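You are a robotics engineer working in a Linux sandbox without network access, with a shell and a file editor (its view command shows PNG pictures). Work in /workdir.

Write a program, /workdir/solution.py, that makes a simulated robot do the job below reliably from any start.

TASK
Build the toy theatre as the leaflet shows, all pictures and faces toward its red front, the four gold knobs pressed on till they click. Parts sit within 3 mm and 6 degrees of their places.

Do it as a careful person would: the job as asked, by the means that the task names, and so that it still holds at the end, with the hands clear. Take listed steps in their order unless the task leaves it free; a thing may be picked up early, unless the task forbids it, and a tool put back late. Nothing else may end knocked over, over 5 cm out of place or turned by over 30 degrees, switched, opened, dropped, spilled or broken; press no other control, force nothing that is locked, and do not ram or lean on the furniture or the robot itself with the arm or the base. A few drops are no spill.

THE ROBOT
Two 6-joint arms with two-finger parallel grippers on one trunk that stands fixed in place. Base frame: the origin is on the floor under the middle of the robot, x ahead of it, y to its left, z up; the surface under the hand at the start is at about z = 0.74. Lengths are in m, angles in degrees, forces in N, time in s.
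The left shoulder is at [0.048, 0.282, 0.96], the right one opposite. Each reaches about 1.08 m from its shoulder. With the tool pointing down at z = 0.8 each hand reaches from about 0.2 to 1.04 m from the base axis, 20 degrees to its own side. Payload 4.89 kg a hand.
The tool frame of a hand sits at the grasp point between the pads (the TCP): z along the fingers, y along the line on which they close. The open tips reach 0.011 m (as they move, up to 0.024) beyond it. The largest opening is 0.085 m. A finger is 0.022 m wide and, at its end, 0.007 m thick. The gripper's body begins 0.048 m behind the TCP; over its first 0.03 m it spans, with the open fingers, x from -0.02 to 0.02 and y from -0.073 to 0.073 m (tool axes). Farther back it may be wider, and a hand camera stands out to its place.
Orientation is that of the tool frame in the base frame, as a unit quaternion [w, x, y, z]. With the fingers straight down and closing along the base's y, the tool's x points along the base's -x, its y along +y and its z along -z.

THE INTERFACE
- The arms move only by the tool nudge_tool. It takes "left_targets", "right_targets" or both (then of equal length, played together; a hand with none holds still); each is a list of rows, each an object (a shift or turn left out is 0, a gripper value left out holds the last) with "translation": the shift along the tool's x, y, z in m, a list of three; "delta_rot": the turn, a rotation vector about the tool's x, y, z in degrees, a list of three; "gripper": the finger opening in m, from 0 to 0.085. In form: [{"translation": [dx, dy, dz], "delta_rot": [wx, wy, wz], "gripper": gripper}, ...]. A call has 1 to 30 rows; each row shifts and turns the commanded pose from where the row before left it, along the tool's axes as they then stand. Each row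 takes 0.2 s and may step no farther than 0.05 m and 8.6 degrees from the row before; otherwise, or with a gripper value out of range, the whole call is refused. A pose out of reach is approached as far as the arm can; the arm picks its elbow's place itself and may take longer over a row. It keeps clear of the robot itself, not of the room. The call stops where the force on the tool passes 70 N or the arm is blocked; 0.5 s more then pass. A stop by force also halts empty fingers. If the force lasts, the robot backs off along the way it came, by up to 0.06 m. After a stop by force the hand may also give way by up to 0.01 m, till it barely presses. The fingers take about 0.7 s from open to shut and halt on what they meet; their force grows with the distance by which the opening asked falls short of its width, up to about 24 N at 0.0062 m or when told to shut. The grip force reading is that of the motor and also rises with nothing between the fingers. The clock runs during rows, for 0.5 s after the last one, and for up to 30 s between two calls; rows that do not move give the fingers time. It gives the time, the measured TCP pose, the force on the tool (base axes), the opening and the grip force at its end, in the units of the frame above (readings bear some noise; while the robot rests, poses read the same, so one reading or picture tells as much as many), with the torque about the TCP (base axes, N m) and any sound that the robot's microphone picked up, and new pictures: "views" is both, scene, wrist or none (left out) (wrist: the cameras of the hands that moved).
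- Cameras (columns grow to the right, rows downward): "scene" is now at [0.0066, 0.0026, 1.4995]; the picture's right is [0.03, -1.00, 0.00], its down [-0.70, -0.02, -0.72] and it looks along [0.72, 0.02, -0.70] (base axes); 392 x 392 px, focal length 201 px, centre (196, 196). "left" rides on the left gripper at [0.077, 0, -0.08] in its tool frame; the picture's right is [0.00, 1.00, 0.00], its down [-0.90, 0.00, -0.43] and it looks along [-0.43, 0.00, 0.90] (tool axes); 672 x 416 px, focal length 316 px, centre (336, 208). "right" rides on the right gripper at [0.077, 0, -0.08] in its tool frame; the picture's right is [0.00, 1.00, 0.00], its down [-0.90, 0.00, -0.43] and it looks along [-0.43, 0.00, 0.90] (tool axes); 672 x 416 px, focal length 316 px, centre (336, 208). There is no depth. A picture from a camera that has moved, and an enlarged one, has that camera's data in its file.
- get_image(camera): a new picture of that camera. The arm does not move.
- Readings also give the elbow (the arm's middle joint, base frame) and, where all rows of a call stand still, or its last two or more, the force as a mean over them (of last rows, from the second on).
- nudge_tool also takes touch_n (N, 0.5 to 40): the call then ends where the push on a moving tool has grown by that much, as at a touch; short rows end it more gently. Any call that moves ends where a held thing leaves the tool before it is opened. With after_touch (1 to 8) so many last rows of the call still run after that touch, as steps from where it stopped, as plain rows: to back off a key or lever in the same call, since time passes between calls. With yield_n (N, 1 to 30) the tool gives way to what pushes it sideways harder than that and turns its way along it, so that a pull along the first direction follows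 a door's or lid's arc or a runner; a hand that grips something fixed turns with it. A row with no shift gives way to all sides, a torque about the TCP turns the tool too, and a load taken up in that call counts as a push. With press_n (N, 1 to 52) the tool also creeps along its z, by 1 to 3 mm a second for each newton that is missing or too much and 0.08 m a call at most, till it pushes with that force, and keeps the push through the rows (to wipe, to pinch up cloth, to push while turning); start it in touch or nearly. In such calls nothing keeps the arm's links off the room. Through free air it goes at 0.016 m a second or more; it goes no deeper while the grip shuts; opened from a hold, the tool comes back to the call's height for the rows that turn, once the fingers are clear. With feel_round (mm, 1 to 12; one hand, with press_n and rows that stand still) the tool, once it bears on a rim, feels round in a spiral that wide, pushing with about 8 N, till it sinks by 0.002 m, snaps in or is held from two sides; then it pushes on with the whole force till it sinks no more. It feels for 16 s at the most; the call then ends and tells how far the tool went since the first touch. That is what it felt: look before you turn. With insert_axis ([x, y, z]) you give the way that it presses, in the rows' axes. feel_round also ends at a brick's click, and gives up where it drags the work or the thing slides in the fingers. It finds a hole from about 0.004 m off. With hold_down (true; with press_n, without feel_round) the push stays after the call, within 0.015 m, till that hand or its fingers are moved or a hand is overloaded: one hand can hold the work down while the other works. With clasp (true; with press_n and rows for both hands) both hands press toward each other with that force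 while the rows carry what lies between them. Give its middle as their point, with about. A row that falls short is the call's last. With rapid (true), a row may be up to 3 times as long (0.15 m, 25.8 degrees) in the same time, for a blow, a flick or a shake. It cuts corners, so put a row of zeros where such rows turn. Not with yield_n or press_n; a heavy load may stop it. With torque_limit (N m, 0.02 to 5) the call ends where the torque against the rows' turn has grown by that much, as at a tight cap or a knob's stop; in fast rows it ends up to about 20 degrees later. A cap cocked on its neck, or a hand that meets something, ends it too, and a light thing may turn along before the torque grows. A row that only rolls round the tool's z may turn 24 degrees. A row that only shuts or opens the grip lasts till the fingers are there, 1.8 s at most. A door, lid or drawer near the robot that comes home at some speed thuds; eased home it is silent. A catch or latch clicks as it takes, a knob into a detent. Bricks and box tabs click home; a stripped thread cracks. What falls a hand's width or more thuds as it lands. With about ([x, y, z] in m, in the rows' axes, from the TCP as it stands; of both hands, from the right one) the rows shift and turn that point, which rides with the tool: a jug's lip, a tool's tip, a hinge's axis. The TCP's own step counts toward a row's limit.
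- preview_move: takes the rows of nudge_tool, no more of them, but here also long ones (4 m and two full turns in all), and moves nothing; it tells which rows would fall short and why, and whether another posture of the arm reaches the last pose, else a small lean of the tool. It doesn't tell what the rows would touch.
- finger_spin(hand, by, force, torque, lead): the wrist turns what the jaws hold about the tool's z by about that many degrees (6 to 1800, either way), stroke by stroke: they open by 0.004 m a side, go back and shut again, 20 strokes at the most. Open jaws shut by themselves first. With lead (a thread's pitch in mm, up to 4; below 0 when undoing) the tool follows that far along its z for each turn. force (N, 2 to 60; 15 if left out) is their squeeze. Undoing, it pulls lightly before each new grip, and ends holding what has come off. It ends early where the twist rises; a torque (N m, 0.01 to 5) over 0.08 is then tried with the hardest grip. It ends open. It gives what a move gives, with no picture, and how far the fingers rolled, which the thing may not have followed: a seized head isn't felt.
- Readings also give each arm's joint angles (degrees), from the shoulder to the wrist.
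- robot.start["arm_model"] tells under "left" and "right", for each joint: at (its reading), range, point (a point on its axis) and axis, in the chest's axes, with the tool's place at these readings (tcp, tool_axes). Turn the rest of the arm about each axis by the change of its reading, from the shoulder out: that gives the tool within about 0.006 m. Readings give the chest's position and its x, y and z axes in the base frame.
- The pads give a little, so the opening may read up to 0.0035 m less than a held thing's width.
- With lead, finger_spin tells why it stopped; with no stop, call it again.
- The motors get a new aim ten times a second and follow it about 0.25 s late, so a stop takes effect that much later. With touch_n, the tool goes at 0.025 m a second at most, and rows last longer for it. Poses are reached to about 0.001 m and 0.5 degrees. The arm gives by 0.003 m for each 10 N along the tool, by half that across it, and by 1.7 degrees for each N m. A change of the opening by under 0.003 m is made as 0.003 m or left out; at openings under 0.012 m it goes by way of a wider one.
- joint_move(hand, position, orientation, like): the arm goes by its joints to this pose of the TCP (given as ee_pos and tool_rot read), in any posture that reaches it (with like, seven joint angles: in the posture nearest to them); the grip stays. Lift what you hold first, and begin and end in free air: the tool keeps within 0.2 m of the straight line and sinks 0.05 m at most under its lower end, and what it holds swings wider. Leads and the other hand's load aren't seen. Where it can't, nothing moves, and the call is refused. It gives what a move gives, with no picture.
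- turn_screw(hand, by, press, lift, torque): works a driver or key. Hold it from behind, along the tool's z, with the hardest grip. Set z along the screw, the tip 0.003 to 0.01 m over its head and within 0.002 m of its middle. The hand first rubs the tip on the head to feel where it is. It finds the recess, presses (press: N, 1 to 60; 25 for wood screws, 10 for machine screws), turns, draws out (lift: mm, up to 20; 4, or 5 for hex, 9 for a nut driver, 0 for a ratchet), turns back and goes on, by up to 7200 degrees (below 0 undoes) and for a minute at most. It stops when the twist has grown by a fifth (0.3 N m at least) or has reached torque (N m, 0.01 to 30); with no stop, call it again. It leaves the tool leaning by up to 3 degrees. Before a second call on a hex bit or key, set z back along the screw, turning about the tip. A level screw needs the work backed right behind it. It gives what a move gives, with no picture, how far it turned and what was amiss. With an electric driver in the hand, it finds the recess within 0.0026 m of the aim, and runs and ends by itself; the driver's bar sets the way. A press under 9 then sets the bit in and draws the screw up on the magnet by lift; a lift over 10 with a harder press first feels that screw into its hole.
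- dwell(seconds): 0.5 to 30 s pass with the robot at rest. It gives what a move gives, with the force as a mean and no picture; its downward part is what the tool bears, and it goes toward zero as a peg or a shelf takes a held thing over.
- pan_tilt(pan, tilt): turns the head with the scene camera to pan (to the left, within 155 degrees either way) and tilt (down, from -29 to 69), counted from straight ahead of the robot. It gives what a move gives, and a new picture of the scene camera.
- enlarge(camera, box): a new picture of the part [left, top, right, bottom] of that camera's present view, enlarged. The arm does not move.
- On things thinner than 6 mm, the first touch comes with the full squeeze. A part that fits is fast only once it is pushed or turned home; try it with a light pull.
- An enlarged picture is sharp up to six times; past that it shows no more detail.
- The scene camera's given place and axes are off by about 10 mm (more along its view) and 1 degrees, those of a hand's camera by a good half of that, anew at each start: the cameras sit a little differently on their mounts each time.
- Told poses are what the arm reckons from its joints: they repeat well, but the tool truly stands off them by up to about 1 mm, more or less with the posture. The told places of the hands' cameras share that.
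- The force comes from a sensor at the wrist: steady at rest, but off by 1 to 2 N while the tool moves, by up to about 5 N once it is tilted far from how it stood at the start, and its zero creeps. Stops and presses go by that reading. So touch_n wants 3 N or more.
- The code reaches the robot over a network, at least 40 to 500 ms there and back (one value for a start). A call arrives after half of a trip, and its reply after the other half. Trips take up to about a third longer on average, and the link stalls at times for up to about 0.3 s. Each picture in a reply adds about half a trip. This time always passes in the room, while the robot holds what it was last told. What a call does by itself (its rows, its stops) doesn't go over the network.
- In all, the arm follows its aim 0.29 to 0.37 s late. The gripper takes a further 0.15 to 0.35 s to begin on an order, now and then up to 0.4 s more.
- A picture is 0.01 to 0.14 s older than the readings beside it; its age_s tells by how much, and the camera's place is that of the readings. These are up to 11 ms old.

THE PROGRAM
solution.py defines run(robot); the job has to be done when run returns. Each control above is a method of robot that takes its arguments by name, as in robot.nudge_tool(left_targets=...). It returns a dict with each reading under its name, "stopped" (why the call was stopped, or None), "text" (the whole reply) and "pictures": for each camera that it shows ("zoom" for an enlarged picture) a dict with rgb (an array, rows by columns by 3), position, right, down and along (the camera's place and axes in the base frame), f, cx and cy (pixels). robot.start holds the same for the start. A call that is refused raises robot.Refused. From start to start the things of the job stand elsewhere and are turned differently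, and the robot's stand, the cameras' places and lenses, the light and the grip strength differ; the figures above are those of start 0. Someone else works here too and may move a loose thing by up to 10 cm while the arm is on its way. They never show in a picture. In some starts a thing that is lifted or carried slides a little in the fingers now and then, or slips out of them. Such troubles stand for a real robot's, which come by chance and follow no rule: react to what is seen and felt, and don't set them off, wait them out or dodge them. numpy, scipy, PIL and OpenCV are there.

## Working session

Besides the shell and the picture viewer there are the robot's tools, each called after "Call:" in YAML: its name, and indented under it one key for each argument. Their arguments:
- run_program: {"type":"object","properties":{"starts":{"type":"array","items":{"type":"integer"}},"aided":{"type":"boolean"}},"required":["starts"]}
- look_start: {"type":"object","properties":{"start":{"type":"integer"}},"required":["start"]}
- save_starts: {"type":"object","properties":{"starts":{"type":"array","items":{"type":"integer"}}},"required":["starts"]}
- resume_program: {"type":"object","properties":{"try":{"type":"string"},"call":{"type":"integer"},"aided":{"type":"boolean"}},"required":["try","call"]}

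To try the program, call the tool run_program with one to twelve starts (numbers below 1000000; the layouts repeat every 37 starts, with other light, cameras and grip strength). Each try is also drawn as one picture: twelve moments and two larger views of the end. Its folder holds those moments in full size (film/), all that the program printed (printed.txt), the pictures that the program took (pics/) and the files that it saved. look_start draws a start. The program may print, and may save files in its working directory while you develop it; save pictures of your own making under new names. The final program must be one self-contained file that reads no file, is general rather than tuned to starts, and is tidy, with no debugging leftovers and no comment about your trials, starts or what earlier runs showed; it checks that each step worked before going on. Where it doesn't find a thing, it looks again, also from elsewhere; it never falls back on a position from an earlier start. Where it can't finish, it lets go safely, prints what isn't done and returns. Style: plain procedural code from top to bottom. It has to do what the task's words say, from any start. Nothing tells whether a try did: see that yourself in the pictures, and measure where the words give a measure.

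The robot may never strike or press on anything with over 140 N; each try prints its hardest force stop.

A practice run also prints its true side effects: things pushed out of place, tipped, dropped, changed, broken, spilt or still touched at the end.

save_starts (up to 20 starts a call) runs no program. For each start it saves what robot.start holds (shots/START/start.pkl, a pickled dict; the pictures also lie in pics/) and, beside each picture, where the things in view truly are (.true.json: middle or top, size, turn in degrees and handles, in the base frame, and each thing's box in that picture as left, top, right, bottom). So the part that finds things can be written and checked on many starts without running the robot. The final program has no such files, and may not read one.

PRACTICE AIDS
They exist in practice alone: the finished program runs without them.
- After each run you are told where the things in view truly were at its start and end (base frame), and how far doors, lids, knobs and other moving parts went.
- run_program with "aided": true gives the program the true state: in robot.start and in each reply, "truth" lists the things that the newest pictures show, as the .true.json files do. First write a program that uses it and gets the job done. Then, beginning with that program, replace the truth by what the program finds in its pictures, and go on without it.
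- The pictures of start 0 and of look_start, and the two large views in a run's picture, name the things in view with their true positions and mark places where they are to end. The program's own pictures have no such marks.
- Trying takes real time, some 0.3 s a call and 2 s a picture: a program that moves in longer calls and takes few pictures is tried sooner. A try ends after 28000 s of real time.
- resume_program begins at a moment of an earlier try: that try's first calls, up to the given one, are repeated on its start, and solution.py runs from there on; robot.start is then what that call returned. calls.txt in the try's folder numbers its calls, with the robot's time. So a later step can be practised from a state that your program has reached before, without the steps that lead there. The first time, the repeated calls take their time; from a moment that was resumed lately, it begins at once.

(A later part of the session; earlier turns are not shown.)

```bash
cd /workdir/src; cat a_shapes.py b_arm.py
```

```text
"""Builds the toy theatre of the leaflet with two arms and their hand cameras.

Every thing on the table is a set of convex solids with a pose. The same solids are used to find
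the thing in pictures, to keep the hands clear of it and to check where it came to sit.
Shapes are given in mm, everything else is in m and degrees. A thing's x runs to the right as seen
from its front, its y to the back, its z up from its foot.
"""
import itertools
import math

import cv2
import numpy as np
from scipy.spatial import ConvexHull, cKDTree
from scipy.spatial.transform import Rotation

TABLE = 0.740
GREY, WOOD, RED, PINK, PURPLE, BLUE, GREEN, DARK = range(8)

things = {}
hands = {"left": {"side": 1}, "right": {"side": -1}}
link = {}
chance = np.random.default_rng(1)


# ---------------------------------------------------------------- poses

def shift(x=0.0, y=0.0, z=0.0):
    pose = np.eye(4)
    pose[:3, 3] = x, y, z
    return pose


def turn(x=0.0, y=0.0, z=0.0):
    pose = np.eye(4)
    pose[:3, :3] = cv2.Rodrigues(np.radians([x, y, z], dtype=float))[0]
    return pose


def mm(x=0.0, y=0.0, z=0.0):
    return shift(x / 1000, y / 1000, z / 1000)


def inverse(pose):
    return np.linalg.inv(pose)


def carry(pose, points):
    return points @ pose[:3, :3].T + pose[:3, 3]


def rotation_of(pose):
    return Rotation.from_matrix(pose[:3, :3]).as_rotvec(degrees=True)


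def heading(pose):
    return math.degrees(math.atan2(pose[1, 0], pose[0, 0]))


def tilt(pose):
    return math.degrees(math.acos(min(1.0, max(-1.0, pose[2, 2]))))


def wrap(degrees):
    return (degrees + 180) % 360 - 180


def length(vectors):
    return np.linalg.norm(vectors, axis=-1)


DOWN = turn(y=180)


# ---------------------------------------------------------------- shapes

def solid(corners, colour, front=None):
    """A convex solid: corners, face planes, face colours, and edges with their two faces."""
    corners = np.array(corners, float) / 1000
    hull = ConvexHull(corners)
    planes, face = np.unique(hull.equations.round(6) + 0.0, axis=0, return_inverse=True)
    face = face.ravel()
    edges = [(*np.delete(hull.simplices[i], k), face[i], face[j])
             for i, around in enumerate(hull.neighbors) for k, j in enumerate(around) if face[i] < face[j]]
    colours = np.where(planes[:, 1] < -0.99, colour if front is None else front, colour)
    middle = (corners.min(0) + corners.max(0)) / 2
    return {"corners": corners, "planes": planes, "colours": colours, "edges": np.array(edges),
            "triangles": corners[hull.simplices], "middle": middle, "radius": length(corners - middle).max()}


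def box(x, y, z, colour, front=None):
    return solid(list(itertools.product(x, y, z)), colour, front)


def lathe(profile, colour, x=0, y=0, sides=24):
    angles = np.arange(sides) * 2 * np.pi / sides
    return solid([(x + r * np.cos(a), y + r * np.sin(a), z) for r, z in profile for a in angles], colour)


def flat(outline, front):
    return solid([(side * x, y, z) for x, z in outline for side in (-1, 1) for y in (-2, 2)], WOOD, front)


def arc(wide, high, z, first=0, last=90, steps=7):
    angles = np.radians(np.linspace(first, last, steps))
    return list(zip(wide * np.cos(angles), z + high * np.sin(angles)))


def tab(half, top=14):
    return flat([(half - 1.5, 0), (half, 1.5), (half, top)], WOOD)


def paint(outline, colour, x=0):
    """A patch of a flat's picture."""
    return solid([(x + side * u, y, z) for u, z in outline for side in (-1, 1) for y in (-2.05, -2)], colour)


def dot(x, z, radius, colour):
    return paint(arc(radius, radius, z, -90, 90), colour, x)


def doll(colour, *headwear):
    return [lathe([(11, 0), (12, 1), (12, 14), (9.3, 29), (6, 33)], colour),
            lathe(arc(9.3, 9.3, 41, -65, 75, 6), WOOD, sides=16), *headwear]


def bar():
    return [box((-127, 127), (-11, 11), (0, 10), BLUE),
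            *[lathe([(3.5, -0.05), (3.5, 10.05)], DARK, x, sides=12) for x in (-115, 115)]]


def printed(across, up, colour):
    """A patch on the leaflet's sloping face."""
    return solid([(x, u * 150 / 304.5, u * 265 / 304.5 + z) for x in across for u in up for z in (0, 0.2)], colour)


def shape(solids, spacing=0.004):
    """A thing's solids, the most telling one first, with a cloud of points over their surface."""
    cloud = []
    for a, b, c in np.concatenate([s["triangles"] for s in solids]):
        steps = int(max(length(b - a), length(c - a), length(c - b)) / spacing * 1.5) + 1
        u, v = np.array([(i, j) for i in range(steps + 1) for j in range(steps + 1 - i)]).T / steps
        cloud.append(a + u[:, None] * (b - a) + v[:, None] * (c - a))
    corners = np.concatenate([s["corners"] for s in solids])
    cloud = np.concatenate([corners, *cloud])
    cloud = cloud[np.unique((cloud / spacing).round(), axis=0, return_index=True)[1]]
    middle = (corners.min(0) + corners.max(0)) / 2
    return {"solids": solids, "cloud": cloud, "corners": corners, "middle": middle,
            "radius": length(corners - middle).max()}


STAGE_TOP, RACK_TOP, SOCKET, PEG = 26, 17, 14, 10
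SLOTS = {"backdrop": (0, 64, 75), "hill": (0, 34, 60), "fir": (-66, 7, 13), "apple tree": (66, 7, 13),
         "toadstool": (58, -24, 9), "left curtain": (-83, -62, 17), "right curtain": (83, -62, 17)}
PEGS = {"green doll": (18, -52), "wizard": (-4, -2), "queen": (-40, -35)}
HOLES = {"back left": (-115, 65), "back right": (115, 65), "front left": (-115, -65), "front right": (115, -65)}
IN_RACK = {"left rack": {"toadstool": (0, -105), "hill": (0, -40), "fir": (-50, 30), "apple tree": (50, 30),
                         "backdrop": (0, 105)},
           "right rack": {"curtain 1": (-50, 40), "curtain 2": (50, 40), "post 1": (-75, -40),
                          "post 2": (-25, -40), "post 3": (25, -40), "post 4": (75, -40)}}
INLAY = (STAGE_TOP, STAGE_TOP + 0.05)

SHAPES = {
    "stage": shape([box((-130, 130), (-73, 80), (0, STAGE_TOP), WOOD),
                    box((-130, 130), (-80, -73), (0, STAGE_TOP), RED),
                    *[box((x - half - 0.2, x + half + 0.2), (y - 2, y + 2), INLAY, DARK)
                      for x, y, half in SLOTS.values()],
                    *[lathe([(6.8, z) for z in INLAY], DARK, x, y, 20) for x, y in HOLES.values()],
                    *[lathe([(2.6, STAGE_TOP), (2.6, STAGE_TOP + PEG)], WOOD, x, y, 12)
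                      for x, y in PEGS.values()]]),
    "left rack": shape([box((-105, 105), (-125, 125), (0, RACK_TOP), WOOD)]),
    "right rack": shape([box((-105, 105), (-62.5, 62.5), (0, RACK_TOP), WOOD)]),
    "leaflet": shape([printed((66, 181), (20, 70), WOOD), printed((66, 181), (9, 20), BLUE),
                      printed((66, 181), (70, 81), BLUE),
                      solid([(x, y, z) for x in (-210, 210) for y, z in ((0, 0), (150, 265), (195, 0))], GREY)], 0.01),
    "other work": shape([box((-1600, -1120), (0, 400), (0, 30), GREY), box((-1600, -1230), (400, 650), (0, 270), GREY)], 0.03),
    "green doll": shape(doll(GREEN, lathe(arc(9.8, 9.8, 42.5, 10, 80, 4), WOOD, sides=16))),
    "wizard": shape(doll(PURPLE, lathe([(10.5, 45.5), (10.5, 47)], PURPLE),
                         lathe([(7.5, 47), (0.5, 64)], PURPLE, sides=16))),
    "queen": shape(doll(PINK, lathe([(7.5, 47), (8.5, 55)], WOOD, sides=16))),
    "toadstool": shape([flat(arc(19, 20, 35), RED), tab(9, 35), paint([(9, 14), (9, 35)], GREY)]),
    "hill": shape([flat([(95, 14), *arc(95, 28, 26, steps=9)], GREEN), tab(60),
                   solid([(x, y, z) for x, z in ((-20, 14), (16, 14), (0.5, 53.8), (-9.5, 53.8)) for y in (-2.05, -2)], WOOD),
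                   *[dot(x, z, 3.3, DARK) for x, z in ((-70, 26), (-50, 36), (-35, 23), (35, 34), (52, 23), (72, 30))]]),
    "fir": shape([flat([(22, 54), (12, 81)], GREEN), flat([(28, 26), (18, 54)], GREEN),
                  flat([(16, 81), (0, 110)], GREEN), tab(13, 26), paint([(13, 14), (13, 26)], DARK)]),
    "apple tree": shape([flat(arc(28, 35, 73, -90, 90, 13), GREEN), tab(13, 45), paint([(13, 14), (13, 38)], DARK)]),
    "curtain": shape([flat([(20, 14), (20, 132)], RED), tab(17),
                      *[paint([(20, low), (20, high)], WOOD) for low, high in ((14, 20), (52.5, 59.2))]]),
    "backdrop": shape([flat([(95, 14), (95, 124)], BLUE), tab(75), paint([(19, 14), (19, 76)], GREY, -5),
                       *[paint([(8, 14), (8, 86)], GREY, x) for x in (-32, 22)], dot(55, 97, 15, WOOD),
                       *[paint([(11, 86), (0, 104)], RED, x) for x in (-32, 22)]]),
    "post": shape([lathe([(6, 0), (7, 1), (7, 145)], GREY), lathe([(3, 145), (3, 161.5), (2, 163)], WOOD, sides=16)]),
    "back bar": shape(bar()),
    "gable": shape([*bar(), flat(arc(88, 42, 10, steps=9), WOOD), paint(arc(79, 32, 13.5, steps=9), BLUE)]),
    "knob": shape([lathe([(9, 0), *arc(9, 7, 13, 0, 80, 5)], WOOD)]),
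}


def kind_of(name):
    return name.rstrip("1234 ")


def shape_of(name):
    return SHAPES[kind_of(name)]


def pose_of(name):
    return things[name]["pose"]


def middle_of(name):
    return carry(pose_of(name), shape_of(name)["middle"])


def riders(name):
    """The thing and all that sits in or on it."""
    return [name, *[rider for other in things if things[other].get("on") == name for rider in riders(other)]]


def relocate(name, pose):
    change = pose @ inverse(pose_of(name))
    for rider in riders(name):
        things[rider]["pose"] = change @ pose_of(rider)


# ---------------------------------------------------------------- the arms and what they may touch

TRAVEL_GAP, WIDE_GAP = 0.012, 0.022
TRAVEL_FLOOR = TABLE + 0.08
gripper_shapes = {}


def fingertip(opening):
    """How far the tips reach beyond the TCP, from the finger's linkage."""
    return (math.sqrt(57.5 ** 2 - (opening * 500 - 5.5) ** 2) - 33) / 1000


def gripper(opening):
    width = round(opening * 1000)
    if width not in gripper_shapes:
        y, tip, shut = width / 2, fingertip(width / 1000) * 1000, 1 - width / 85
        solids = [box((-20, 20), (-42, 42), (-104, -48), DARK), lathe([(39, -242), (39, -100)], DARK, sides=12),
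                  box((-56, -36), (-18, 18), (-122, -83), DARK), box((36, 108), (-25, 25), (-128, -72), DARK)]
        knuckle = [(y + 1, tip - 39), (y + 13, tip - 41), (y + 31, tip - 47), (68 - 6 * shut, 24 * shut - 88),
                   (40, -100), (8, -78)]
        for side, x in itertools.product((-1, 1), [(-1, 1)]):
            solids += [solid([(i * a, side * b, tip - c) for i in x for a, c in ((8, 0), (11, 3), (11, 38))
                              for b in (y, y + 7.5)], DARK),
                       box((-8, 8), (side * (y + 7), side * (y + 13)), (tip - 42, tip - 6), DARK),
                       solid([(i * 14, side * b, c) for i in x for b, c in knuckle], DARK),
                       solid([(i * 19.5, side * (b + j), c) for i in x for j in (-6, 6)
                              for b, c in ((y + 7.7, tip - 39), (13, -80))], DARK)]
        corners = np.concatenate([s["corners"] for s in solids])
        gripper_shapes[width] = {"solids": solids, "corners": corners, "middle": np.array([0, 0, -0.1]), "radius": 0.17}
    return gripper_shapes[width]


def shoulder(hand):
    return np.array([0.06, 0.42 * hands[hand]["side"], 0.96])


def posture(hand, tool):
    """Reach to spare (below 0: not reached), the tool's roll counted through, and balls round the links."""
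    side, axis = hands[hand]["side"], tool[:3, 2]
    wrist = tool[:3, 3] - 0.242 * axis - shoulder(hand)
    out = math.hypot(wrist[0], wrist[1])
    if out < 0.2:
        return out - 0.21, 0.0, None
    swing = math.atan2(wrist[1], wrist[0]) + side * math.asin(0.134 / out)
    ahead, left = np.array([math.cos(swing), math.sin(swing), 0]), np.array([-math.sin(swing), math.cos(swing), 0])
    pitch = math.atan2(-axis @ ahead, -axis[2])
    last = ahead * math.cos(pitch) - np.array([0, 0, math.sin(pitch)])
    bend = wrist - 0.1 * last
    u, v = bend @ ahead, bend[2]
    span = math.hypot(u, v)
    roll = math.degrees(math.atan2(tool[:3, 1] @ -last, tool[:3, 0] @ -last))
    if not 0.25 < span < 0.817 or abs(axis @ left) > 0.94 or abs(roll) > 170 or math.degrees(pitch) > 60:
        return min(0.817 - span, -0.001), 0.0, None
    raised = math.atan2(v, u) + math.acos((span ** 2 + 0.425 ** 2 - 0.392 ** 2) / (2 * span * 0.425))
    elbow = 0.425 * (ahead * math.cos(raised) + np.array([0, 0, math.sin(raised)]))
    forearm = u * ahead + np.array([0, 0, v])
    balls = [(wrist, 0.06), (bend, 0.06), (forearm, 0.06), ((bend + forearm) / 2, 0.05), (elbow, 0.06)]
    balls += [(elbow + k * (forearm - elbow), 0.045) for k in (0.2, 0.4, 0.6, 0.8)]
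    balls += [(wrist + k * axis, 0.045) for k in (0.06, 0.12)]
    return 0.817 - span, math.degrees(swing) + roll, np.array([(*(c + shoulder(hand)), r) for c, r in balls])


def reaches(hand, tool, spare=0.006):
    return posture(hand, tool)[0] >= spare


def drawn_in(hand, tool, most=0.2):
    """The same pose, drawn toward the shoulder as far as it takes to reach it."""
    way = shoulder(hand) - tool[:3, 3]
    for distance in np.arange(0, most, 0.01):
        nearer = shift(*way[:2] / length(way[:2]) * distance) @ tool
        if reaches(hand, nearer, 0.012):
            return nearer
    return tool


def other(hand):
    return "left" if hand == "right" else "right"


def obstacles(hand, without=(), idle=None):
    """Points on all things, and balls round the other arm, as it stands or with its tool at idle."""
    idle = hands[other(hand)]["tool"] if idle is None else idle
    points = [carry(pose_of(name), shape_of(name)["cloud"]) for name in things
              if name not in without and name != hands[hand].get("load")]
    balls = posture(other(hand), idle)[2]
    grip = [(*carry(idle, np.array(c) / 1000), r) for c, r in
            (((0, 0, -10), 0.05), ((0, 0, -70), 0.075), ((75, 0, -100), 0.045))]
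    return {"points": np.concatenate([np.zeros((0, 3)), *points]),
            "arm": np.array(grip) if balls is None else np.concatenate([balls, grip])}


def gap(form, pose, points):
    """How far the nearest of the points is from a shape, counted up to 0.03 m."""
    points = points[length(points - carry(pose, form["middle"])) < form["radius"] + 0.03]
    points = carry(inverse(pose), points)
    least = 0.03
    for piece in form["solids"]:
        near = points[(np.abs(points - piece["middle"]) < np.ptp(piece["corners"], axis=0) / 2 + least).all(1)]
        if len(near):
            least = min(least, (near @ piece["planes"][:, :3].T + piece["planes"][:, 3]).max(1).min())
    return least


def clearance(hand, tool, opening, around, load=None, floor=TABLE):
    """The least gap of arm, gripper and load (its shape and pose in the tool) to anything."""
    balls = posture(hand, tool)[2]
    if balls is None:
        return -1.0
    bodies = [(gripper(opening), tool)] + ([(load[0], tool @ load[1])] if load else [])
    corners = np.concatenate([carry(pose, form["corners"]) for form, pose in bodies])
    gaps = [corners[:, 2].min() - floor, (balls[:, 2] - balls[:, 3]).min() - TABLE - 0.01]
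    for wall in link["walls"]:
        gaps += [(corners @ wall[:3]).min() + wall[3], (balls[:, :3] @ wall[:3] - balls[:, 3]).min() + wall[3]]
    own = np.concatenate([balls, [(*carry(tool, np.array([0.02, 0, -0.06])), 0.1)]])
    gaps.append((length(own[:, None, :3] - around["arm"][:, :3]) - own[:, 3:] - around["arm"][:, 3]).min() - 0.02)
    high = around["points"][around["points"][:, 2] > (balls[:, 2] - balls[:, 3]).min() - 0.04]
    if len(high):
        gaps.append((length(high[:, None] - balls[:, :3]) - balls[:, 3]).min())
    if load:
        gaps.append(gap(*bodies[1], around["arm"][:, :3]) if min(gaps) > 0 else -1.0)
    if min(gaps) > 0:
        gaps += [gap(form, pose, around["points"]) for form, pose in bodies]
    return min(gaps)


def load_of(hand):
    name = hands[hand].get("load")
    return (shape_of(name), hands[hand]["hold"]) if name else None


def lowest(tool, opening, load=None):
    low = carry(tool, gripper(opening)["corners"])[:, 2].min()
    return min(low, carry(tool @ load[1], load[0]["corners"])[:, 2].min()) if load else low


# ---------------------------------------------------------------- moving

def note(reply):
    """Takes over the readings of a reply; what a hand holds goes with it."""
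    for hand, state in hands.items():
        w, x, y, z = reply[hand + "_tool_rot"]
        state["tool"] = shift(*reply[hand + "_ee_pos"])
        state["tool"][:3, :3] = Rotation.from_quat([x, y, z, w]).as_matrix()
        state["opening"] = min(max(reply[hand + "_gripper_width"], 0.0), 0.085)
        state["force"] = np.array(reply[hand + "_contact_force"])
        if state.get("load"):
            relocate(state["load"], state["tool"] @ state["hold"])
    return reply


def send(hand, rows, **options):
    """Runs rows on one hand and tells why they were stopped, if they were."""
    for first in range(0, len(rows), 30):
        reply = note(link["robot"].nudge_tool(**{hand + "_targets": rows[first:first + 30]}, **options))
        link["heard"] = link.get("heard", "") + "".join(line for line in reply["text"].splitlines() if "heard" in line)
        if "left the tool" in (reply["stopped"] or ""):
            raise RuntimeError(f"the {hand} hand lost what it held")
        if reply["stopped"]:
            return reply["stopped"]
    return None


def rows_along(poses):
    steps = [inverse(a) @ b for a, b in zip(poses, poses[1:])]
    return [{"translation": step[:3, 3].tolist(), "delta_rot": rotation_of(step).tolist()} for step in steps]


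def coordinates(hand, tool):
    """Place, lean and roll: moving straight in these never turns the wrist through its stop."""
    axis = tool[:3, 2]
    lean = np.array([axis[1], -axis[0]])
    lean *= math.degrees(math.acos(min(1.0, -axis[2]))) / max(length(lean), 1e-9)
    roll, counted = heading(inverse(turn(*lean)) @ tool @ DOWN), posture(hand, tool)[1]
    return np.array([*tool[:3, 3], *lean, counted + wrap(roll - counted)])


def tool_at(c):
    return shift(*c[:3]) @ turn(*c[3:5]) @ turn(z=c[5]) @ DOWN


def between(a, b, step, degrees):
    count = int(max(length(b[:3] - a[:3]) / step, (length(b[3:5] - a[3:5]) + abs(b[5] - a[5])) / degrees)) + 1
    return [tool_at(a + (b - a) * k / count) for k in range(1, count + 1)]


def glide(hand, *stops, step=0.04, **options):
    """Moves straight from stop to stop, resting briefly at each corner."""
    here, rows = hands[hand]["tool"], []
    for stop in stops:
        rows += [{}] * (2 if rows else 0)
        rows += rows_along([here, *between(coordinates(hand, here), coordinates(hand, stop), step, 8)])
        here = stop
    return send(hand, rows, **options)


def route(hand, goal, attempts=120):
    """Stops that lead to the goal clear of everything, or None."""
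    start, opening, load, around = hands[hand]["tool"], hands[hand]["opening"], load_of(hand), obstacles(hand)
    rooms = [clearance(hand, pose, opening, around, load) for pose in (start, goal)]
    if not reaches(hand, goal, 0.003) or rooms[1] < 0.001:
        return None
    room = min(TRAVEL_GAP, *rooms) - 0.002
    floor = min(TRAVEL_FLOOR, *[lowest(pose, opening, load) for pose in (start, goal)]) - 0.002

    def free(pose, wanted):
        afar = min(length(pose[:2, 3] - end[:2, 3]) for end in (start, goal)) > 0.05
        return (lowest(pose, opening, load) > (TRAVEL_FLOOR - 0.002 if afar else floor)
                and clearance(hand, pose, opening, around, load) > (wanted - 0.002 if afar else room))

    for attempt in range(attempts):
        top = max(start[2, 3], goal[2, 3]) + 0.025 * ((attempt - 1) % 8)
        stops = [shift(*chance.normal(0, 0.06 * (attempt > 16), 2), top - end[2, 3]) @ end for end in (start, goal)]
        stops = [*([drawn_in(hand, stop) for stop in stops] if attempt else []), goal]
        stops = [b for a, b in zip([start, *stops], stops) if b is goal or np.abs(a - b).max() > 0.002]
        ends = [coordinates(hand, pose) for pose in (start, *stops)]
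        if all(reaches(hand, stop, 0.003) for stop in stops) and all(
                free(pose, WIDE_GAP if attempt < 9 else TRAVEL_GAP)
                for a, b in zip(ends, ends[1:]) for pose in between(a, b, 0.015, 7)):
            return stops
    return None


def parking(hand):
    return shift(0.45, 0.33 * hands[hand]["side"], 1.10) @ DOWN


def parked(hand):
    return length(hands[hand]["tool"][:3, 3] - parking(hand)[:3, 3]) < 0.01


def park(hand):
    if not parked(hand):
        travel(hand, parking(hand), make_way=False)


def travel(hand, goal, make_way=True):
    """Goes to the goal on a free way; the other hand makes way if it has to."""
    make_way = make_way and not parked(other(hand))
    stops = route(hand, goal, 17 if make_way else 120)
    if stops is None and make_way:
        park(other(hand))
        stops = route(hand, goal)
    if stops is None:
        raise RuntimeError(f"no free way for the {hand} hand")
    stopped = glide(hand, *stops)
    if stopped or length(hands[hand]["tool"][:3, 3] - goal[:3, 3]) > 0.006:
        raise RuntimeError(stopped or f"the {hand} hand fell short")


def slide(hand, way, step=0.002, **options):
    """Shifts the tool in the base's axes, by whole millimetres as the arm does."""
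    count = math.ceil(length(np.array(way)) / step - 0.01)
    steps = np.diff(np.outer(np.arange(count + 1) / max(count, 1), way).round(3), axis=0)
    return send(hand, [{"translation": (s @ hands[hand]["tool"][:3, :3]).tolist()} for s in steps], **options)


def rise(hand, height):
    """Draws the tool straight up, as far as the arm reaches; a pressed arm first unbends."""
    goal = hands[hand]["tool"][2, 3] + height
    for _ in range(3):
        tool = hands[hand]["tool"]
        ways = [up for up in np.arange(goal - tool[2, 3], 0.002, -0.004) if reaches(hand, shift(z=up) @ tool, 0.002)]
        if ways and slide(hand, (0, 0, ways[0]), 0.006):
            raise RuntimeError(f"the {hand} hand was stopped on its way up")


def come_down(hand, tool):
    """Lines the tool up over a pose and lowers it there, feeling for anything in the way."""
    settle(hand, shift(z=hands[hand]["tool"][2, 3] - tool[2, 3]) @ tool)
    if slide(hand, (0, 0, tool[2, 3] - hands[hand]["tool"][2, 3]), 0.005, touch_n=6):
        raise RuntimeError(f"the {hand} hand met something on its way down")


def settle(hand, tool, point=np.zeros(3)):
    """A short move that brings a point (in the tool's axes) as near to its place as the arm can."""
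    change = inverse(hands[hand]["tool"]) @ tool
    if length(rotation_of(change)) > 0.4:
        glide(hand, tool, step=0.008)
    for _ in range(2):
        miss = carry(tool, point) - carry(hands[hand]["tool"], point)
        slide(hand, miss.round(3) * (np.abs(miss) > 0.00055), 0.008)


def fingers(hand, opening):
    if opening == 0 or abs(opening - hands[hand]["opening"]) > 0.002:
        send(hand, [{"gripper": opening}])


def view_from(target, distance, bearing, slant):
    """The tool pose whose camera sees the target, clear of the fingers, along that bearing and slant."""
    tool = turn(z=bearing) @ turn(y=17 - slant) @ DOWN
    sight = tool[:3, :3] @ np.array([-math.sin(math.radians(17)), 0, math.cos(math.radians(17))])
    return shift(*(target - distance * sight - tool[:3, :3] @ np.array([0.077, 0, -0.08]))) @ tool
```

```bash
cd /workdir/src; cat c_vision.py d_survey.py
```

```text
# ---------------------------------------------------------------- pictures

HUES = np.repeat([RED, WOOD, GREEN, BLUE, PURPLE, PINK, RED], [8, 24, 58, 34, 26, 23, 7]).astype(np.uint8)
TONES = np.array([[0.20, 0.20, 0.20], [0.75, -0.75, 0.0], [0.43, 0.43, -0.86]], np.float32)
PROBES = np.array([0, -1.5, 1.5, -4, 4, -9, 9])
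DIRECTIONS = 8


def project(view, points):
    local = (points - view["camera"][:3, 3]) @ view["camera"][:3, :3]
    return local[..., :2] / np.maximum(local[..., 2:], 0.01) * view["f"] + view["centre"]


def rays_through(view, pixels):
    rays = np.concatenate([(pixels - view["centre"]) / view["f"], np.ones((len(pixels), 1))], 1)
    return rays / length(rays)[:, None] @ view["camera"][:3, :3].T


def in_frame(view, pixels, border=0):
    return ((pixels >= border) & (pixels <= np.array(view["image"].shape[1::-1]) - 1 - border)).all(-1)


def lookup(field, pixels, *layer):
    rows, columns = field.shape[:2]
    return field[(np.clip(pixels[..., 1] + 0.5, 0, rows - 1).astype(int),
                  np.clip(pixels[..., 0] + 0.5, 0, columns - 1).astype(int), *layer)]


def framing(hand, tool, target, size):
    """The view that a hand's camera would have, enlarged to that size (m) round the target; it has no picture."""
    state = hands[hand]
    view = {**state["view"], "camera": tool @ state["mount"] @ state["true"],
            "grippers": [(gripper(s["opening"]), tool if s is state else s["tool"]) for s in hands.values()]}
    whole = np.array(view["image"].shape[1::-1])
    share = np.clip(size * view["f"] / length(target - view["camera"][:3, 3]) / whole[1], 1 / 6, 1)
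    corner = np.clip(project(view, target) - whole * share / 2, 0, whole * (1 - share))
    return {**view, "f": view["f"] / share, "centre": (view["centre"] - corner) / share,
            "box": [*corner.astype(int).tolist(), *(corner + whole * share).astype(int).tolist()]}


def photo(hand, target=None, size=0.0):
    """A picture of a hand's camera; with a target, enlarged round it."""
    if target is None:
        return view_of(hand, link["robot"].get_image(camera=hand)["pictures"][hand])
    frame = framing(hand, hands[hand]["tool"], target, size)["box"]
    return view_of(hand, link["robot"].enlarge(camera=hand, box=frame)["pictures"]["zoom"])


def told_pose(picture):
    pose = shift(*picture["position"])
    pose[:3, :3] = Rotation.from_matrix(np.array([picture[k] for k in ("right", "down", "along")]).T).as_matrix()
    return pose


def view_of(hand, picture):
    """A picture with its camera, whose place is tied to the tool's so that both share their error."""
    told = told_pose(picture)
    told[:3, 3] = (hands[hand]["tool"] @ hands[hand]["mount"])[:3, 3]
    return {"hand": hand, "told": told, "camera": told @ hands[hand]["true"], "f": picture["f"],
            "centre": np.array([picture["cx"], picture["cy"]]) - 0.5, "image": np.array(picture["rgb"]),
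            "grippers": [(gripper(state["opening"]), state["tool"]) for state in hands.values()]}


def develop(view):
    """Adds colour labels, tones, and the strength of edges by direction to a picture."""
    if "labels" not in view:
        image = cv2.GaussianBlur(view["image"].astype(np.float32), (0, 0), 0.8) * hands[view["hand"]]["white"]
        hue, saturation, value = cv2.split(cv2.cvtColor(image, cv2.COLOR_RGB2HSV))
        view["labels"] = HUES[(hue / 2).astype(int) % 180]
        view["labels"][saturation < 0.27] = GREY
        view["labels"][value < 30] = DARK
        for form, pose in view["grippers"]:
            for corners in (carry(pose, piece["corners"]) for piece in form["solids"]):
                if carry(inverse(view["camera"]), corners)[:, 2].min() > 0.02:
                    cv2.fillConvexPoly(view["labels"], cv2.convexHull(project(view, corners).astype(np.int32)), DARK)
        view["tones"], view["light"] = image @ TONES.T, cv2.blur(value, (9, 9)) + 25
        dx, dy = (cv2.Sobel(view["tones"], -1, i, 1 - i) / view["light"][..., None] / 8 for i in (1, 0))
        xx, xy, yy = (dx * dx).sum(2), (dx * dy).sum(2), (dy * dy).sum(2)
        layers = []
        for angle in np.arange(DIRECTIONS) * np.pi / DIRECTIONS:
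            across = math.cos(2 * angle) * (xx - yy) + math.sin(2 * angle) * 2 * xy - 0.4 * (xx + yy)
            layers.append(cv2.dilate(np.minimum(np.sqrt(np.maximum(across, 0)) / 0.025, 1), np.ones((2, 2))))
        view["edges"] = np.dstack([cv2.GaussianBlur(layer, (0, 0), 1.0) for layer in layers]).astype(np.float16)
    return view


def cast(eye, rays, bodies):
    """Distance, colour and normal of what each ray meets first, and which of the bodies it is (-1: none)."""
    depth = (eye[2] - TABLE) / np.maximum(-rays[:, 2], 1e-3)
    colour, owner = np.full(len(rays), GREY), np.full(len(rays), -1)
    normal = np.tile([0.0, 0.0, 1.0], (len(rays), 1))
    for index, (form, pose) in enumerate(bodies):
        start, ways = (eye - pose[:3, 3]) @ pose[:3, :3], rays @ pose[:3, :3] + 1e-12
        for piece in [form, *form["solids"]]:
            offset = piece["middle"] - start
            near = np.flatnonzero(offset @ offset - (ways @ offset) ** 2 < piece["radius"] ** 2)
            if piece is form and not len(near):
                break
            if piece is not form and len(near):
                slope = ways[near] @ piece["planes"][:, :3].T
                reach = -(piece["planes"] @ [*start, 1]) / slope
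                entry = np.where(slope < 0, reach, -np.inf)
                first, face = entry.max(1), entry.argmax(1)
                hit = (first > 0) & (first < np.minimum(np.where(slope > 0, reach, np.inf).min(1), depth[near]))
                near, face = near[hit], face[hit]
                depth[near], colour[near], owner[near] = first[hit], piece["colours"][face], index
                normal[near] = piece["planes"][face, :3] @ pose[:3, :3].T
    return depth, colour, normal, owner


def bodies_but(view, name):
    return [(shape_of(n), pose_of(n)) for n in things if n != name] + view["grippers"]


def template(view, name, pose, most=260):
    """Points on the thing's edges that this picture should show, and the colours beside them."""
    form, eye, lines = shape_of(name), view["camera"][:3, 3], []
    for piece in form["solids"]:
        facing = piece["planes"] @ [*carry(inverse(pose), eye), 1] > 0
        a, b, f, g = piece["edges"].T
        crease = (piece["planes"][f, :3] * piece["planes"][g, :3]).sum(1) < 0.5
        lines.append(piece["corners"][np.stack([a, b], 1)[(facing[f] != facing[g]) | (facing[f] & crease)]])
    lines = np.concatenate(lines)
    spans = length(lines[:, 1] - lines[:, 0])
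    pitch = 2.0 * length(carry(pose, form["middle"]) - eye) / view["f"]
    along = np.arange(pitch / 2, spans.sum(), pitch)
    line = np.searchsorted(np.cumsum(spans), along)
    way = (lines[line, 1] - lines[line, 0]) / spans[line, None]
    points = lines[line, 1] - way * (np.cumsum(spans)[line] - along)[:, None]
    pixels = project(view, carry(pose, points))
    across = (project(view, carry(pose, points + way * 1e-4)) - pixels)[:, ::-1] * [1, -1]
    across /= length(across)[:, None] + 1e-12
    keep = np.unique((pixels / 2.5).round(), axis=0, return_index=True)[1]
    keep = keep[in_frame(view, pixels[keep], 4)]
    total, keep = len(keep), chance.permutation(keep)[:2 * most]
    points, pixels, across = points[keep], pixels[keep], across[keep]
    probes = pixels[:, None] + across[:, None] * PROBES[:, None]
    bodies = [(form, pose), *bodies_but(view, name)]
    depth, colour, normal, owner = (part.reshape(len(keep), len(PROBES), *part.shape[1:]) for part in
                                    cast(eye, rays_through(view, probes.reshape(-1, 2)), bodies))
    distance = length(carry(pose, points) - eye)[:, None]
    hidden = ((owner > 0) & (depth < distance - 0.004)) | (owner >= len(bodies) - len(view["grippers"]))
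    step = (np.abs(depth[:, 1] - depth[:, 2]) > 0.008) | ((normal[:, 1] * normal[:, 2]).sum(1) < 0.7)
    weight = np.where(colour[:, 1] != colour[:, 2], 1.0, 0.4 * step)
    shown = np.flatnonzero((weight > 0) & (depth[:, 0] > distance[:, 0] - 0.0004) & ~hidden[:, :5].any(1))
    inner = np.where(owner[:, 1] == 0, colour[:, 1], colour[:, 2])[:, None]
    sign = np.where(owner == 0, (colour != DARK) * 1, -1 * (colour != inner)) * ~hidden * (PROBES != 0)
    size, shown = total * len(shown) / max(len(keep), 1), shown[:most]
    return {"view": view, "name": name, "points": points[shown], "across": across[shown], "weight": weight[shown],
            "colour": np.where(owner == 0, colour, inner)[shown], "sign": sign[shown], "size": size}


def likeness(sheets, poses):
    """For each pose, how well edges and colours agree with the pictures, from about 0 to 1."""
    total, sizes = np.zeros(len(poses)), 0.0
    for sheet in sheets:
        if len(sheet["points"]) < 6:
            continue
        view, across, sign = develop(sheet["view"]), sheet["across"], sheet["sign"]
        pixels = project(view, sheet["points"] @ poses[:, :3, :3].transpose(0, 2, 1) + poses[:, None, :3, 3])
        direction = (np.arctan2(across[:, 1], across[:, 0]) * DIRECTIONS / np.pi).round().astype(int) % DIRECTIONS
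        edges = lookup(view["edges"], pixels, direction) @ sheet["weight"] / sheet["weight"].sum()
        point, probe = (index[::3] for index in np.nonzero(sign))
        same = lookup(view["labels"], pixels[:, point] + across[point] * PROBES[probe, None]) == sheet["colour"][point, probe]
        sign = sign[point, probe]
        colours = same @ (sign / np.where(sign > 0, (sign > 0).sum(), (sign < 0).sum() + 10))
        total += math.sqrt(sheet["size"]) * (edges + colours) / 2
        sizes += math.sqrt(sheet["size"])
    return total / max(sizes, 5)


def twisted(twists):
    """Poses from shifts (mm) and rotation vectors (degrees)."""
    poses = np.tile(np.eye(4), (len(twists), 1, 1))
    poses[:, :3, :3] = Rotation.from_rotvec(twists[:, 3:], degrees=True).as_matrix()
    poses[:, :3, 3] = twists[:, :3] / 1000
    return poses


def seek(name, views, pose, spread, pivot=np.eye(4)):
    """The likeliest pose near the given one and its likeness. The spread is about the pivot, in the thing's axes."""
    spread, centre = np.array(spread, float), np.zeros(6)
    width, sheets = spread, []
    for attempt, count in enumerate((900, 300, 200, 150, 150, 100, 100)):
        if attempt in (0, 3):
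            sheets = [template(view, name, pose @ pivot @ twisted(centre[None])[0] @ inverse(pivot), 120) for view in views]
        twists = centre + width * chance.normal(size=(count, 6)) * (np.arange(count) > 0)[:, None]
        poses = pose @ pivot @ twisted(twists) @ inverse(pivot)
        scores = likeness(sheets, poses)
        order = np.argsort(0.004 * ((twists / (spread + 1e-9)) ** 2).sum(1) - scores)
        centre, width = twists[order[0]], 0.5 * twists[order[:12]].std(0) + 0.25 * width
    return poses[order[0]], scores[order[0]]


def matches(view, name, pose, reach):
    """Where the picture shows the thing's edges, looked for within so many pixels."""
    sheet = template(view, name, pose)
    if len(sheet["points"]) < 6:
        return None
    pixels, steps = project(view, carry(pose, sheet["points"])), np.arange(-reach - 1.5, reach + 1.6, 0.5)
    along = sheet["across"][:, None, ::-1] * [1, -1]
    grid = (pixels[:, None] + sheet["across"][:, None] * steps[:, None])
    profile = sum(cv2.remap(develop(view)["tones"], (grid + k * along).astype(np.float32), None, cv2.INTER_LINEAR,
                            borderMode=cv2.BORDER_REPLICATE) for k in (-1.5, 0, 1.5)) / 3
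    slope = length(profile[:, 4:] - profile[:, :-4]) / 2 / lookup(view["light"], pixels)[:, None]
    before, here, after, steps = slope[:, :-2], slope[:, 1:-1], slope[:, 2:], steps[3:-3]
    worth = np.minimum(here, 0.06) * ((here >= before) & (here >= after)) * np.exp(-(steps / reach) ** 2)
    best = np.arange(len(worth)), worth.argmax(1)
    offset = steps[best[1]] + 0.25 * ((after - before) / np.maximum(2 * here - before - after, 1e-9))[best].clip(-1, 1)
    weight = sheet["weight"] * np.clip(here[best] / 0.025 - 0.2, 0, 1) * (worth[best] > 0)
    return {**sheet, "pixels": pixels + sheet["across"] * offset[:, None], "weight": weight}


def unknown(spread, names=(), views=(), pivot=np.eye(4)):
    """A small move, shared by things (about the first one's pivot) or by cameras (each in its own axes)."""
    return {"spread": np.array(spread, float), "names": names, "views": views, "pivot": pivot, "moved": np.zeros(6)}


def solve(found, unknowns, slack, rounds=4):
    """Moves things and cameras so that the edges fit; returns the standard errors of the unknowns."""
    spread = np.concatenate([u["spread"] for u in unknowns])
    scale = spread * np.tile([0.001] * 3 + [math.pi / 180] * 3, len(unknowns))
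    for _ in range(rounds):
        normal = np.eye(len(spread))
        pull = -np.concatenate([u["moved"] for u in unknowns]) / (spread + 1e-12)
        for match in filter(None, found):
            view = match["view"]
            points = carry(pose_of(match["name"]), match["points"]) if match["name"] else match["points"]
            miss = ((match["pixels"] - project(view, points)) * match["across"]).sum(1)
            slope = np.stack([((project(view, points + 1e-6 * e) - project(view, points)) * match["across"]).sum(1)
                              for e in np.eye(3)], 1) * 1e6
            rows = np.zeros((len(miss), len(unknowns), 6))
            for k, u in enumerate(unknowns):
                sign = (match["name"] in u["names"]) - any(view is v for v in u["views"])
                if sign:
                    frame = pose_of(u["names"][0]) @ u["pivot"] if sign > 0 else view["camera"]
                    local = slope @ frame[:3, :3]
                    rows[:, k] = sign * np.hstack([local, np.cross(carry(inverse(frame), points), local)])
            rows = rows.reshape(len(miss), -1) * scale
            weight = match["weight"] / (1 + (miss / slack) ** 2) ** 2 * 0.25
            normal += rows.T * weight @ rows
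            pull += rows.T @ (weight * miss)
        for u, step in zip(unknowns, (np.linalg.solve(normal, pull) * spread).reshape(-1, 6)):
            u["moved"] += step
            if u["names"]:
                frame = pose_of(u["names"][0]) @ u["pivot"]
                for name in u["names"]:
                    things[name]["pose"] = frame @ twisted(step[None])[0] @ inverse(frame) @ pose_of(name)
            for view in u["views"]:
                view["camera"] = view["camera"] @ twisted(step[None])[0]
    return (np.sqrt(np.diag(np.linalg.inv(normal))) * spread).reshape(-1, 6)


def adjust(views, names, unknowns, reaches=(6, 4, 3)):
    for reach in reaches:
        errors = solve([matches(view, name, pose_of(name), reach) for view in views for name in names],
                       unknowns, reach / 2)
    return errors


def seen(name, views):
    return likeness([template(view, name, pose_of(name)) for view in views], pose_of(name)[None])[0]


# ---------------------------------------------------------------- finding things on the table

CELL = 0.003
PLAN = np.stack(np.meshgrid(np.arange(0.2, 1.25, CELL), np.arange(-0.7, 0.7, CELL), indexing="ij"), -1)


def plan_view(views, height, colour, without=None):
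    """For each cell of the table at that height: the share of the pictures that show the colour there."""
    points = np.concatenate([PLAN, np.full((*PLAN.shape[:2], 1), height)], -1)
    votes, looks = np.zeros(PLAN.shape[:2], np.float32), np.full(PLAN.shape[:2], 0.05, np.float32)
    for view in views:
        pixels = project(view, points)
        label = lookup(develop(view)["labels"], pixels)
        weight = in_frame(view, pixels) * (label != DARK) * ((view["camera"][2, 3] - height) / length(points - view["camera"][:3, 3])) ** 2
        votes += weight * (label == colour)
        looks += weight
    return votes / looks


def candidates(name, views, rest, angles, count):
    """Poses at which the thing, resting so, fits the plan view best."""
    form, piece = shape_of(name), shape_of(name)["solids"][0]
    rest = shift(*-carry(rest, piece["middle"])[:2], TABLE - carry(rest, form["corners"])[:, 2].min()) @ rest
    steps = np.arange(-int(piece["radius"] / CELL) - 5, int(piece["radius"] / CELL) + 6) * CELL
    rays = np.stack([*np.meshgrid(steps, steps, indexing="ij"), np.full((len(steps),) * 2, -10.0)], -1).reshape(-1, 3)
    _, colour, _, owner = cast(np.array([0, 0, TABLE + 10]), rays / length(rays)[:, None], [({**form, "solids": [piece]}, rest)])
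    inside = (owner == 0).reshape(len(steps), -1).astype(np.float32)
    ring = cv2.dilate(inside, np.ones((9, 9))) - inside
    height = 0.3 * TABLE + 0.7 * carry(rest, piece["corners"])[:, 2].max()
    plan = plan_view(views, height, np.bincount(colour[owner == 0]).argmax())
    kernel, middle = inside / inside.sum() - 0.8 * ring / ring.sum(), (len(steps) - 1) / 2
    fits = np.stack([cv2.filter2D(plan, -1, cv2.warpAffine(
        kernel, cv2.getRotationMatrix2D((middle, middle), float(angle), 1), kernel.shape)) for angle in angles])
    best, poses = fits.max(0) * on_table(PLAN), []
    for known in set(things) - set(riders(name)):
        blot(best, carry(pose_of(known), shape_of(known)["corners"]), 0)
    for _ in range(count):
        cell = np.unravel_index(best.argmax(), best.shape)
        if best[cell] < 0.1:
            break
        poses.append(shift(*PLAN[cell]) @ turn(z=angles[fits[:, cell[0], cell[1]].argmax()]) @ rest)
        blot(best, carry(poses[-1], form["corners"]), 3)
        best[length(PLAN - PLAN[cell]) < 0.015] = 0
    return poses


def blot(plan, corners, border):
    """Clears the cells of a plan on which a thing with these corners rests."""
    foot = corners[corners[:, 2] < TABLE + 0.0045, :2]
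    if len(foot):
        outline = cv2.convexHull(((foot - PLAN[0, 0]) / CELL)[:, ::-1].round().astype(np.int32))
        cv2.fillConvexPoly(plan, outline, 0)
        cv2.polylines(plan, [outline], True, 0, 2 * border + 1)


def on_table(places, margin=0.0):
    across, deep = np.moveaxis((places - link["table"][:2, 3]) @ link["table"][:2, :2], -1, 0)
    return (across < -margin) & (across > margin - 1.12) & (deep > margin) & (deep < 0.7 - margin)


def find_table(views):
    """The table's front right corner, from the two longest straight edges in its plane."""
    def line_strength(frames, points):
        total, count = 0.0, 20.0
        for view in views:
            pixels = project(develop(view), points @ frames[:, :3, :3].transpose(0, 2, 1) + frames[:, None, :3, 3])
            run = np.gradient(pixels, axis=1)
            direction = (np.arctan2(run[..., 0], -run[..., 1]) * DIRECTIONS / np.pi).round().astype(int) % DIRECTIONS
            shown = in_frame(view, pixels, 3) & (lookup(view["labels"], pixels) != DARK)
            total, count = total + (lookup(view["edges"], pixels, direction) * shown).sum(1), count + shown.sum(1)
        return total / count

    grey = plan_view(views, TABLE, GREY)[:, np.abs(PLAN[0, :, 1]) < 0.45].mean(1)
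    front = PLAN[np.argmax(np.convolve(grey, [1] * 10 + [-1] * 10, "same")[:200]), 0, 0]
    frames = np.array([shift(front + x, 0, TABLE) @ turn(z=a - 90) for x in np.arange(-0.03, 0.03, 0.002) for a in range(-12, 13)])
    frame = frames[line_strength(frames, np.outer(np.linspace(-0.5, 0.5, 40), [1, 0, 0])).argmax()]
    frames = np.array([frame @ shift(x) for x in np.arange(0.4, 0.9, 0.002)])
    return frames[line_strength(frames, np.outer(np.linspace(0.02, 0.68, 40), [0, 1, 0])).argmax()]


def best_views(name, views, pose, count):
    sizes = [template(view, name, pose, 20)["size"] for view in views]
    return [views[k] for k in np.argsort(sizes)[::-1][:count] if sizes[k] > 8]


def spot(name, views, angles=(0,), flips=(0,), count=4, rest=np.eye(4), spread=(3, 3, 0, 0, 0, 1.5), among=5):
    """Where on the table the pictures show such a thing: poses with their likeness, the best first."""
    found, pivot = [], shift(*shape_of(name)["solids"][0]["middle"]) @ inverse(rest)
    for pose in candidates(name, views, rest, angles, count):
        chosen = best_views(name, views, pose, among)
        found += [seek(name, chosen, pose @ pivot @ turn(z=flip) @ inverse(pivot), spread, pivot) for flip in flips]
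    found.sort(key=lambda f: -f[1])
    return [f for k, f in enumerate(found) if all(length(f[0][:2, 3] - g[0][:2, 3]) > 0.012 for g in found[:k])]


def finger_match(hand, views):
    """Where a camera's pictures show its shut fingers: their mirror line, and the ends of their black backs."""
    views = [view for view in views if view["hand"] == hand]
    bright = np.max([view["image"].mean(2) for view in views], 0).astype(np.float32)
    bright = cv2.GaussianBlur(np.minimum(bright, np.median(bright) * 0.7), (0, 0), 1)
    tool = views[0]["told"] @ inverse(hands[hand]["mount"])
    points = carry(tool, np.array([(0.008, 0, fingertip(0) - back) for back in (0.002, 0.0087, 0.014, 0.026)]))
    top, ends, middle, bottom = project(views[0], points)
    slope, first = cv2.Sobel(bright, -1, 1, 0), round(views[0]["centre"][0]) - 95
    columns, slants = np.meshgrid(first + np.arange(45, 145, 0.1), np.arange(-0.2, 0.2, 0.01))
    mirrors = {row: -np.convolve(*[slope[row, first:first + 190]] * 2) for row in range(round(top[1]), round(bottom[1]))}
    column = columns.flat[sum(np.interp(columns + slants * (row - middle[1]), first + np.arange(len(mirror)) / 2, mirror)
                              for row, mirror in mirrors.items()).argmax()]
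    fall = -cv2.Sobel(bright, -1, 0, 1)[:, round(column) + np.array([-28, -26, -24, 24, 26, 28])].sum(1)
    rows = round(ends[1]) + np.arange(-45, 45)
    rows = rows[fall[rows].argmax()] + np.arange(-2, 3)
    return {"view": views[0], "name": None, "points": points[[2, 1]], "across": np.eye(2), "weight": np.array([20000, 4000]),
            "pixels": np.array([(column, middle[1]), (ends[0], np.average(rows, weights=fall[rows] ** 2))])}


def calibrate(views):
    """Works out how each camera really sits on its hand, from pictures of the stage and of its own fingers."""
    for spread in ((9, 9, 5, 0.5, 0.5, 1.5), (3, 3, 2, 0.3, 0.3, 0.7)):
        stage, found = pose_of("stage"), []
        for view in views:
            if template(view, "stage", stage, 20)["size"] > 100:
                things["stage"]["pose"], score = seek("stage", [view], stage, spread)
                adjust([view], ["stage"], [unknown((6, 6, 6, 1.5, 1.5, 2), ["stage"])])
                if seen("stage", [view]) > 0.55:
                    found.append(matches(view, "stage", pose_of("stage"), 3))
        things["stage"]["pose"] = stage
        for view in views:
            view["camera"] = view["told"] @ hands[view["hand"]]["true"]
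        found += [finger_match(hand, views) for hand in hands]
        mounts = [unknown((10, 10, 10, 1, 1, 1), views=[v for v in views if v["hand"] == hand]) for hand in hands]
        for slack in (100, 5, 1.5):
            solve(found, [unknown((30, 30, 0, 0, 0, 5), ["stage"]), *mounts], slack)
        for hand, mount in zip(hands, mounts):
            hands[hand]["true"] = inverse(mount["views"][0]["told"]) @ mount["views"][0]["camera"]

# ---------------------------------------------------------------- looking over the table

SEARCHES = {
    "stage": {"angles": range(0, 180, 4), "flips": (0, 180), "spread": (6, 6, 0, 0, 0, 2)},
    "leaflet": {"angles": range(-115, -64, 5), "spread": (8, 8, 0, 0, 0, 4), "count": 6},
    "left rack": {"angles": range(-180, 0, 4), "spread": (5, 5, 0, 0, 0, 2)},
    "right rack": {"angles": range(-180, 0, 4), "spread": (5, 5, 0, 0, 0, 2)},
    **{name: {"angles": range(0, 180, 3), "spread": (10, 3, 0, 0, 0, 1.5)} for name in ("gable", "back bar")},
    **{name: {"spread": (4, 4, 0, 0, 0, 0)} for name in PEGS},
    **{f"knob {k}": {"spread": (3, 3, 0, 0, 0, 0), "count": 8} for k in (1, 2, 3, 4)},
}


def wake(robot):
    link.update(robot=robot, walls=[], heard="", table=shift(0.2, -0.7, TABLE) @ turn(z=-90))
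    note(robot.start)
    for hand, state in hands.items():
        state.update(true=np.eye(4), white=np.ones(3, np.float32), load=None)
        state["mount"] = inverse(state["tool"]) @ told_pose(robot.start["pictures"][hand])
        state["view"] = view_of(hand, robot.start["pictures"][hand])


def overview(wander=0.0):
    """Pictures of the whole table from above; both hands pass high over it side by side."""
    views = []
    for hand in hands:
        fingers(hand, 0)
        park(hand)
    for x, lean in ((0.42, 10), (0.60, 5), (0.78, 0)):
        for hand, state in hands.items():
            aside = wander * chance.uniform(-1, 1, 3)
            travel(hand, shift(x + aside[0], 0.22 * state["side"] + aside[1], 1.10) @ turn(y=lean)
                   @ turn(z=600 * aside[2]) @ DOWN)
            views.append(photo(hand))
    for hand in hands:
        park(hand)
    return views


def balance_white(views):
    for hand, state in hands.items():
        pixels = np.concatenate([v["image"][::4, ::4].reshape(-1, 3) for v in views if v["hand"] == hand]).astype(np.float32)
        grey = pixels[(pixels.min(1) > 50) & (pixels.min(1) > 0.78 * pixels.max(1))]
        state["white"] = 1 / np.median(grey / grey.mean(1, keepdims=True), 0)


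def find_standing(name, views):
    """Enters a thing that stands on the table, if the pictures show it well enough."""
    found = spot(name, views, **SEARCHES[name])
    if not found or found[0][1] < 0.62:
        return False
    if name in things:
        relocate(name, found[0][0])
    else:
        things[name] = {"pose": found[0][0]}
        for part, (x, y) in IN_RACK.get(name, {}).items():
            things[part] = {"pose": pose_of(name) @ mm(x, y, 6), "on": name}
    return True


def shown_colours(views, points, normal, bodies):
    """The colour labels at those of the points that the pictures show, weighted by how squarely they do."""
    votes = np.zeros(DARK + 1)
    for view in views:
        eye, pixels = view["camera"][:3, 3], project(view, points)
        rays = (points - eye) / length(points - eye)[:, None]
        shown = in_frame(view, pixels) & (cast(eye, rays, bodies + view["grippers"])[0] > length(points - eye) - 0.001)
        np.add.at(votes, lookup(develop(view)["labels"], pixels), shown * np.maximum(-rays @ normal - 0.1, 0))
    return votes


def sort_bars(views):
    """Of the loose bars, the gable is the one whose arch shows bare wood; its front is the arch's blue side."""
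    loose = [name for name in ("gable", "back bar") if name in things and not things[name].get("seat")]
    rim = np.array([(x, 0, z) for x, z in arc(88, 42, 10, 35, 145, 24)]) / 1000
    woods = [shown_colours(views, carry(pose_of(name), rim), pose_of(name)[:3, 2], []) for name in loose]
    woods = [votes[WOOD] / (votes[WOOD] + votes[BLUE] + 1) for votes in woods]
    if len(loose) == 2 and woods[1] > woods[0]:
        things["gable"], things["back bar"] = things["back bar"], things["gable"]
    if "gable" in loose:
        pose, bodies = pose_of("gable"), [(shape_of(name), pose_of(name)) for name in things]
        face = np.array([(x, -2, z) for x in range(-60, 61, 6) for z in range(16, 38, 4)]) / 1000
        sides = [pose, pose @ turn(z=180)]
        votes = [shown_colours(views, carry(side, face), -side[:3, 1], bodies) for side in sides]
        things["gable"]["pose"] = sides[np.argmax([2 * v[BLUE] - v[WOOD] for v in votes])]


def survey():
    """Finds the table and all things on it, and calibrates both cameras on the way."""
    views = overview()
    balance_white(views)
    for attempt in range(3):
        found = spot("stage", views, **SEARCHES["stage"], among=1)
        if found and found[0][1] > 0.55:
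            break
        views += overview(0.04)
    else:
        raise RuntimeError("the stage was not found")
    things["stage"] = {"pose": found[0][0]}
    calibrate(views)
    link["table"] = find_table(views)
    things["other work"] = {"pose": link["table"]}
    link["walls"] = [inverse(link["table"])[axis] * -1 + [0, 0, 0, far] for axis, far in ((0, 0.02), (1, 0.72))]
    if not find_standing("leaflet", views):
        things["leaflet"] = {"pose": shift(pose_of("stage")[0, 3] + 0.1, pose_of("stage")[1, 3], TABLE) @ turn(z=-90)}
    for hand, state in hands.items():
        for bearing, slant in ((-30, 35), (60, 15), (-30, 5), (-120, 15)):
            pose = drawn_in(hand, view_from(middle_of("stage"), 0.33, bearing * state["side"], slant))
            if route(hand, pose):
                travel(hand, pose)
                views.append(photo(hand))
        park(hand)
    calibrate(views)
    link["views"] = views
    find_standing("leaflet", views)
    for attempt in range(3):
        missing = [name for name in SEARCHES if name not in things and not find_standing(name, views)]
        if not missing or attempt == 2:
            break
        views = overview(0.04)
    sort_bars(link["views"])
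```

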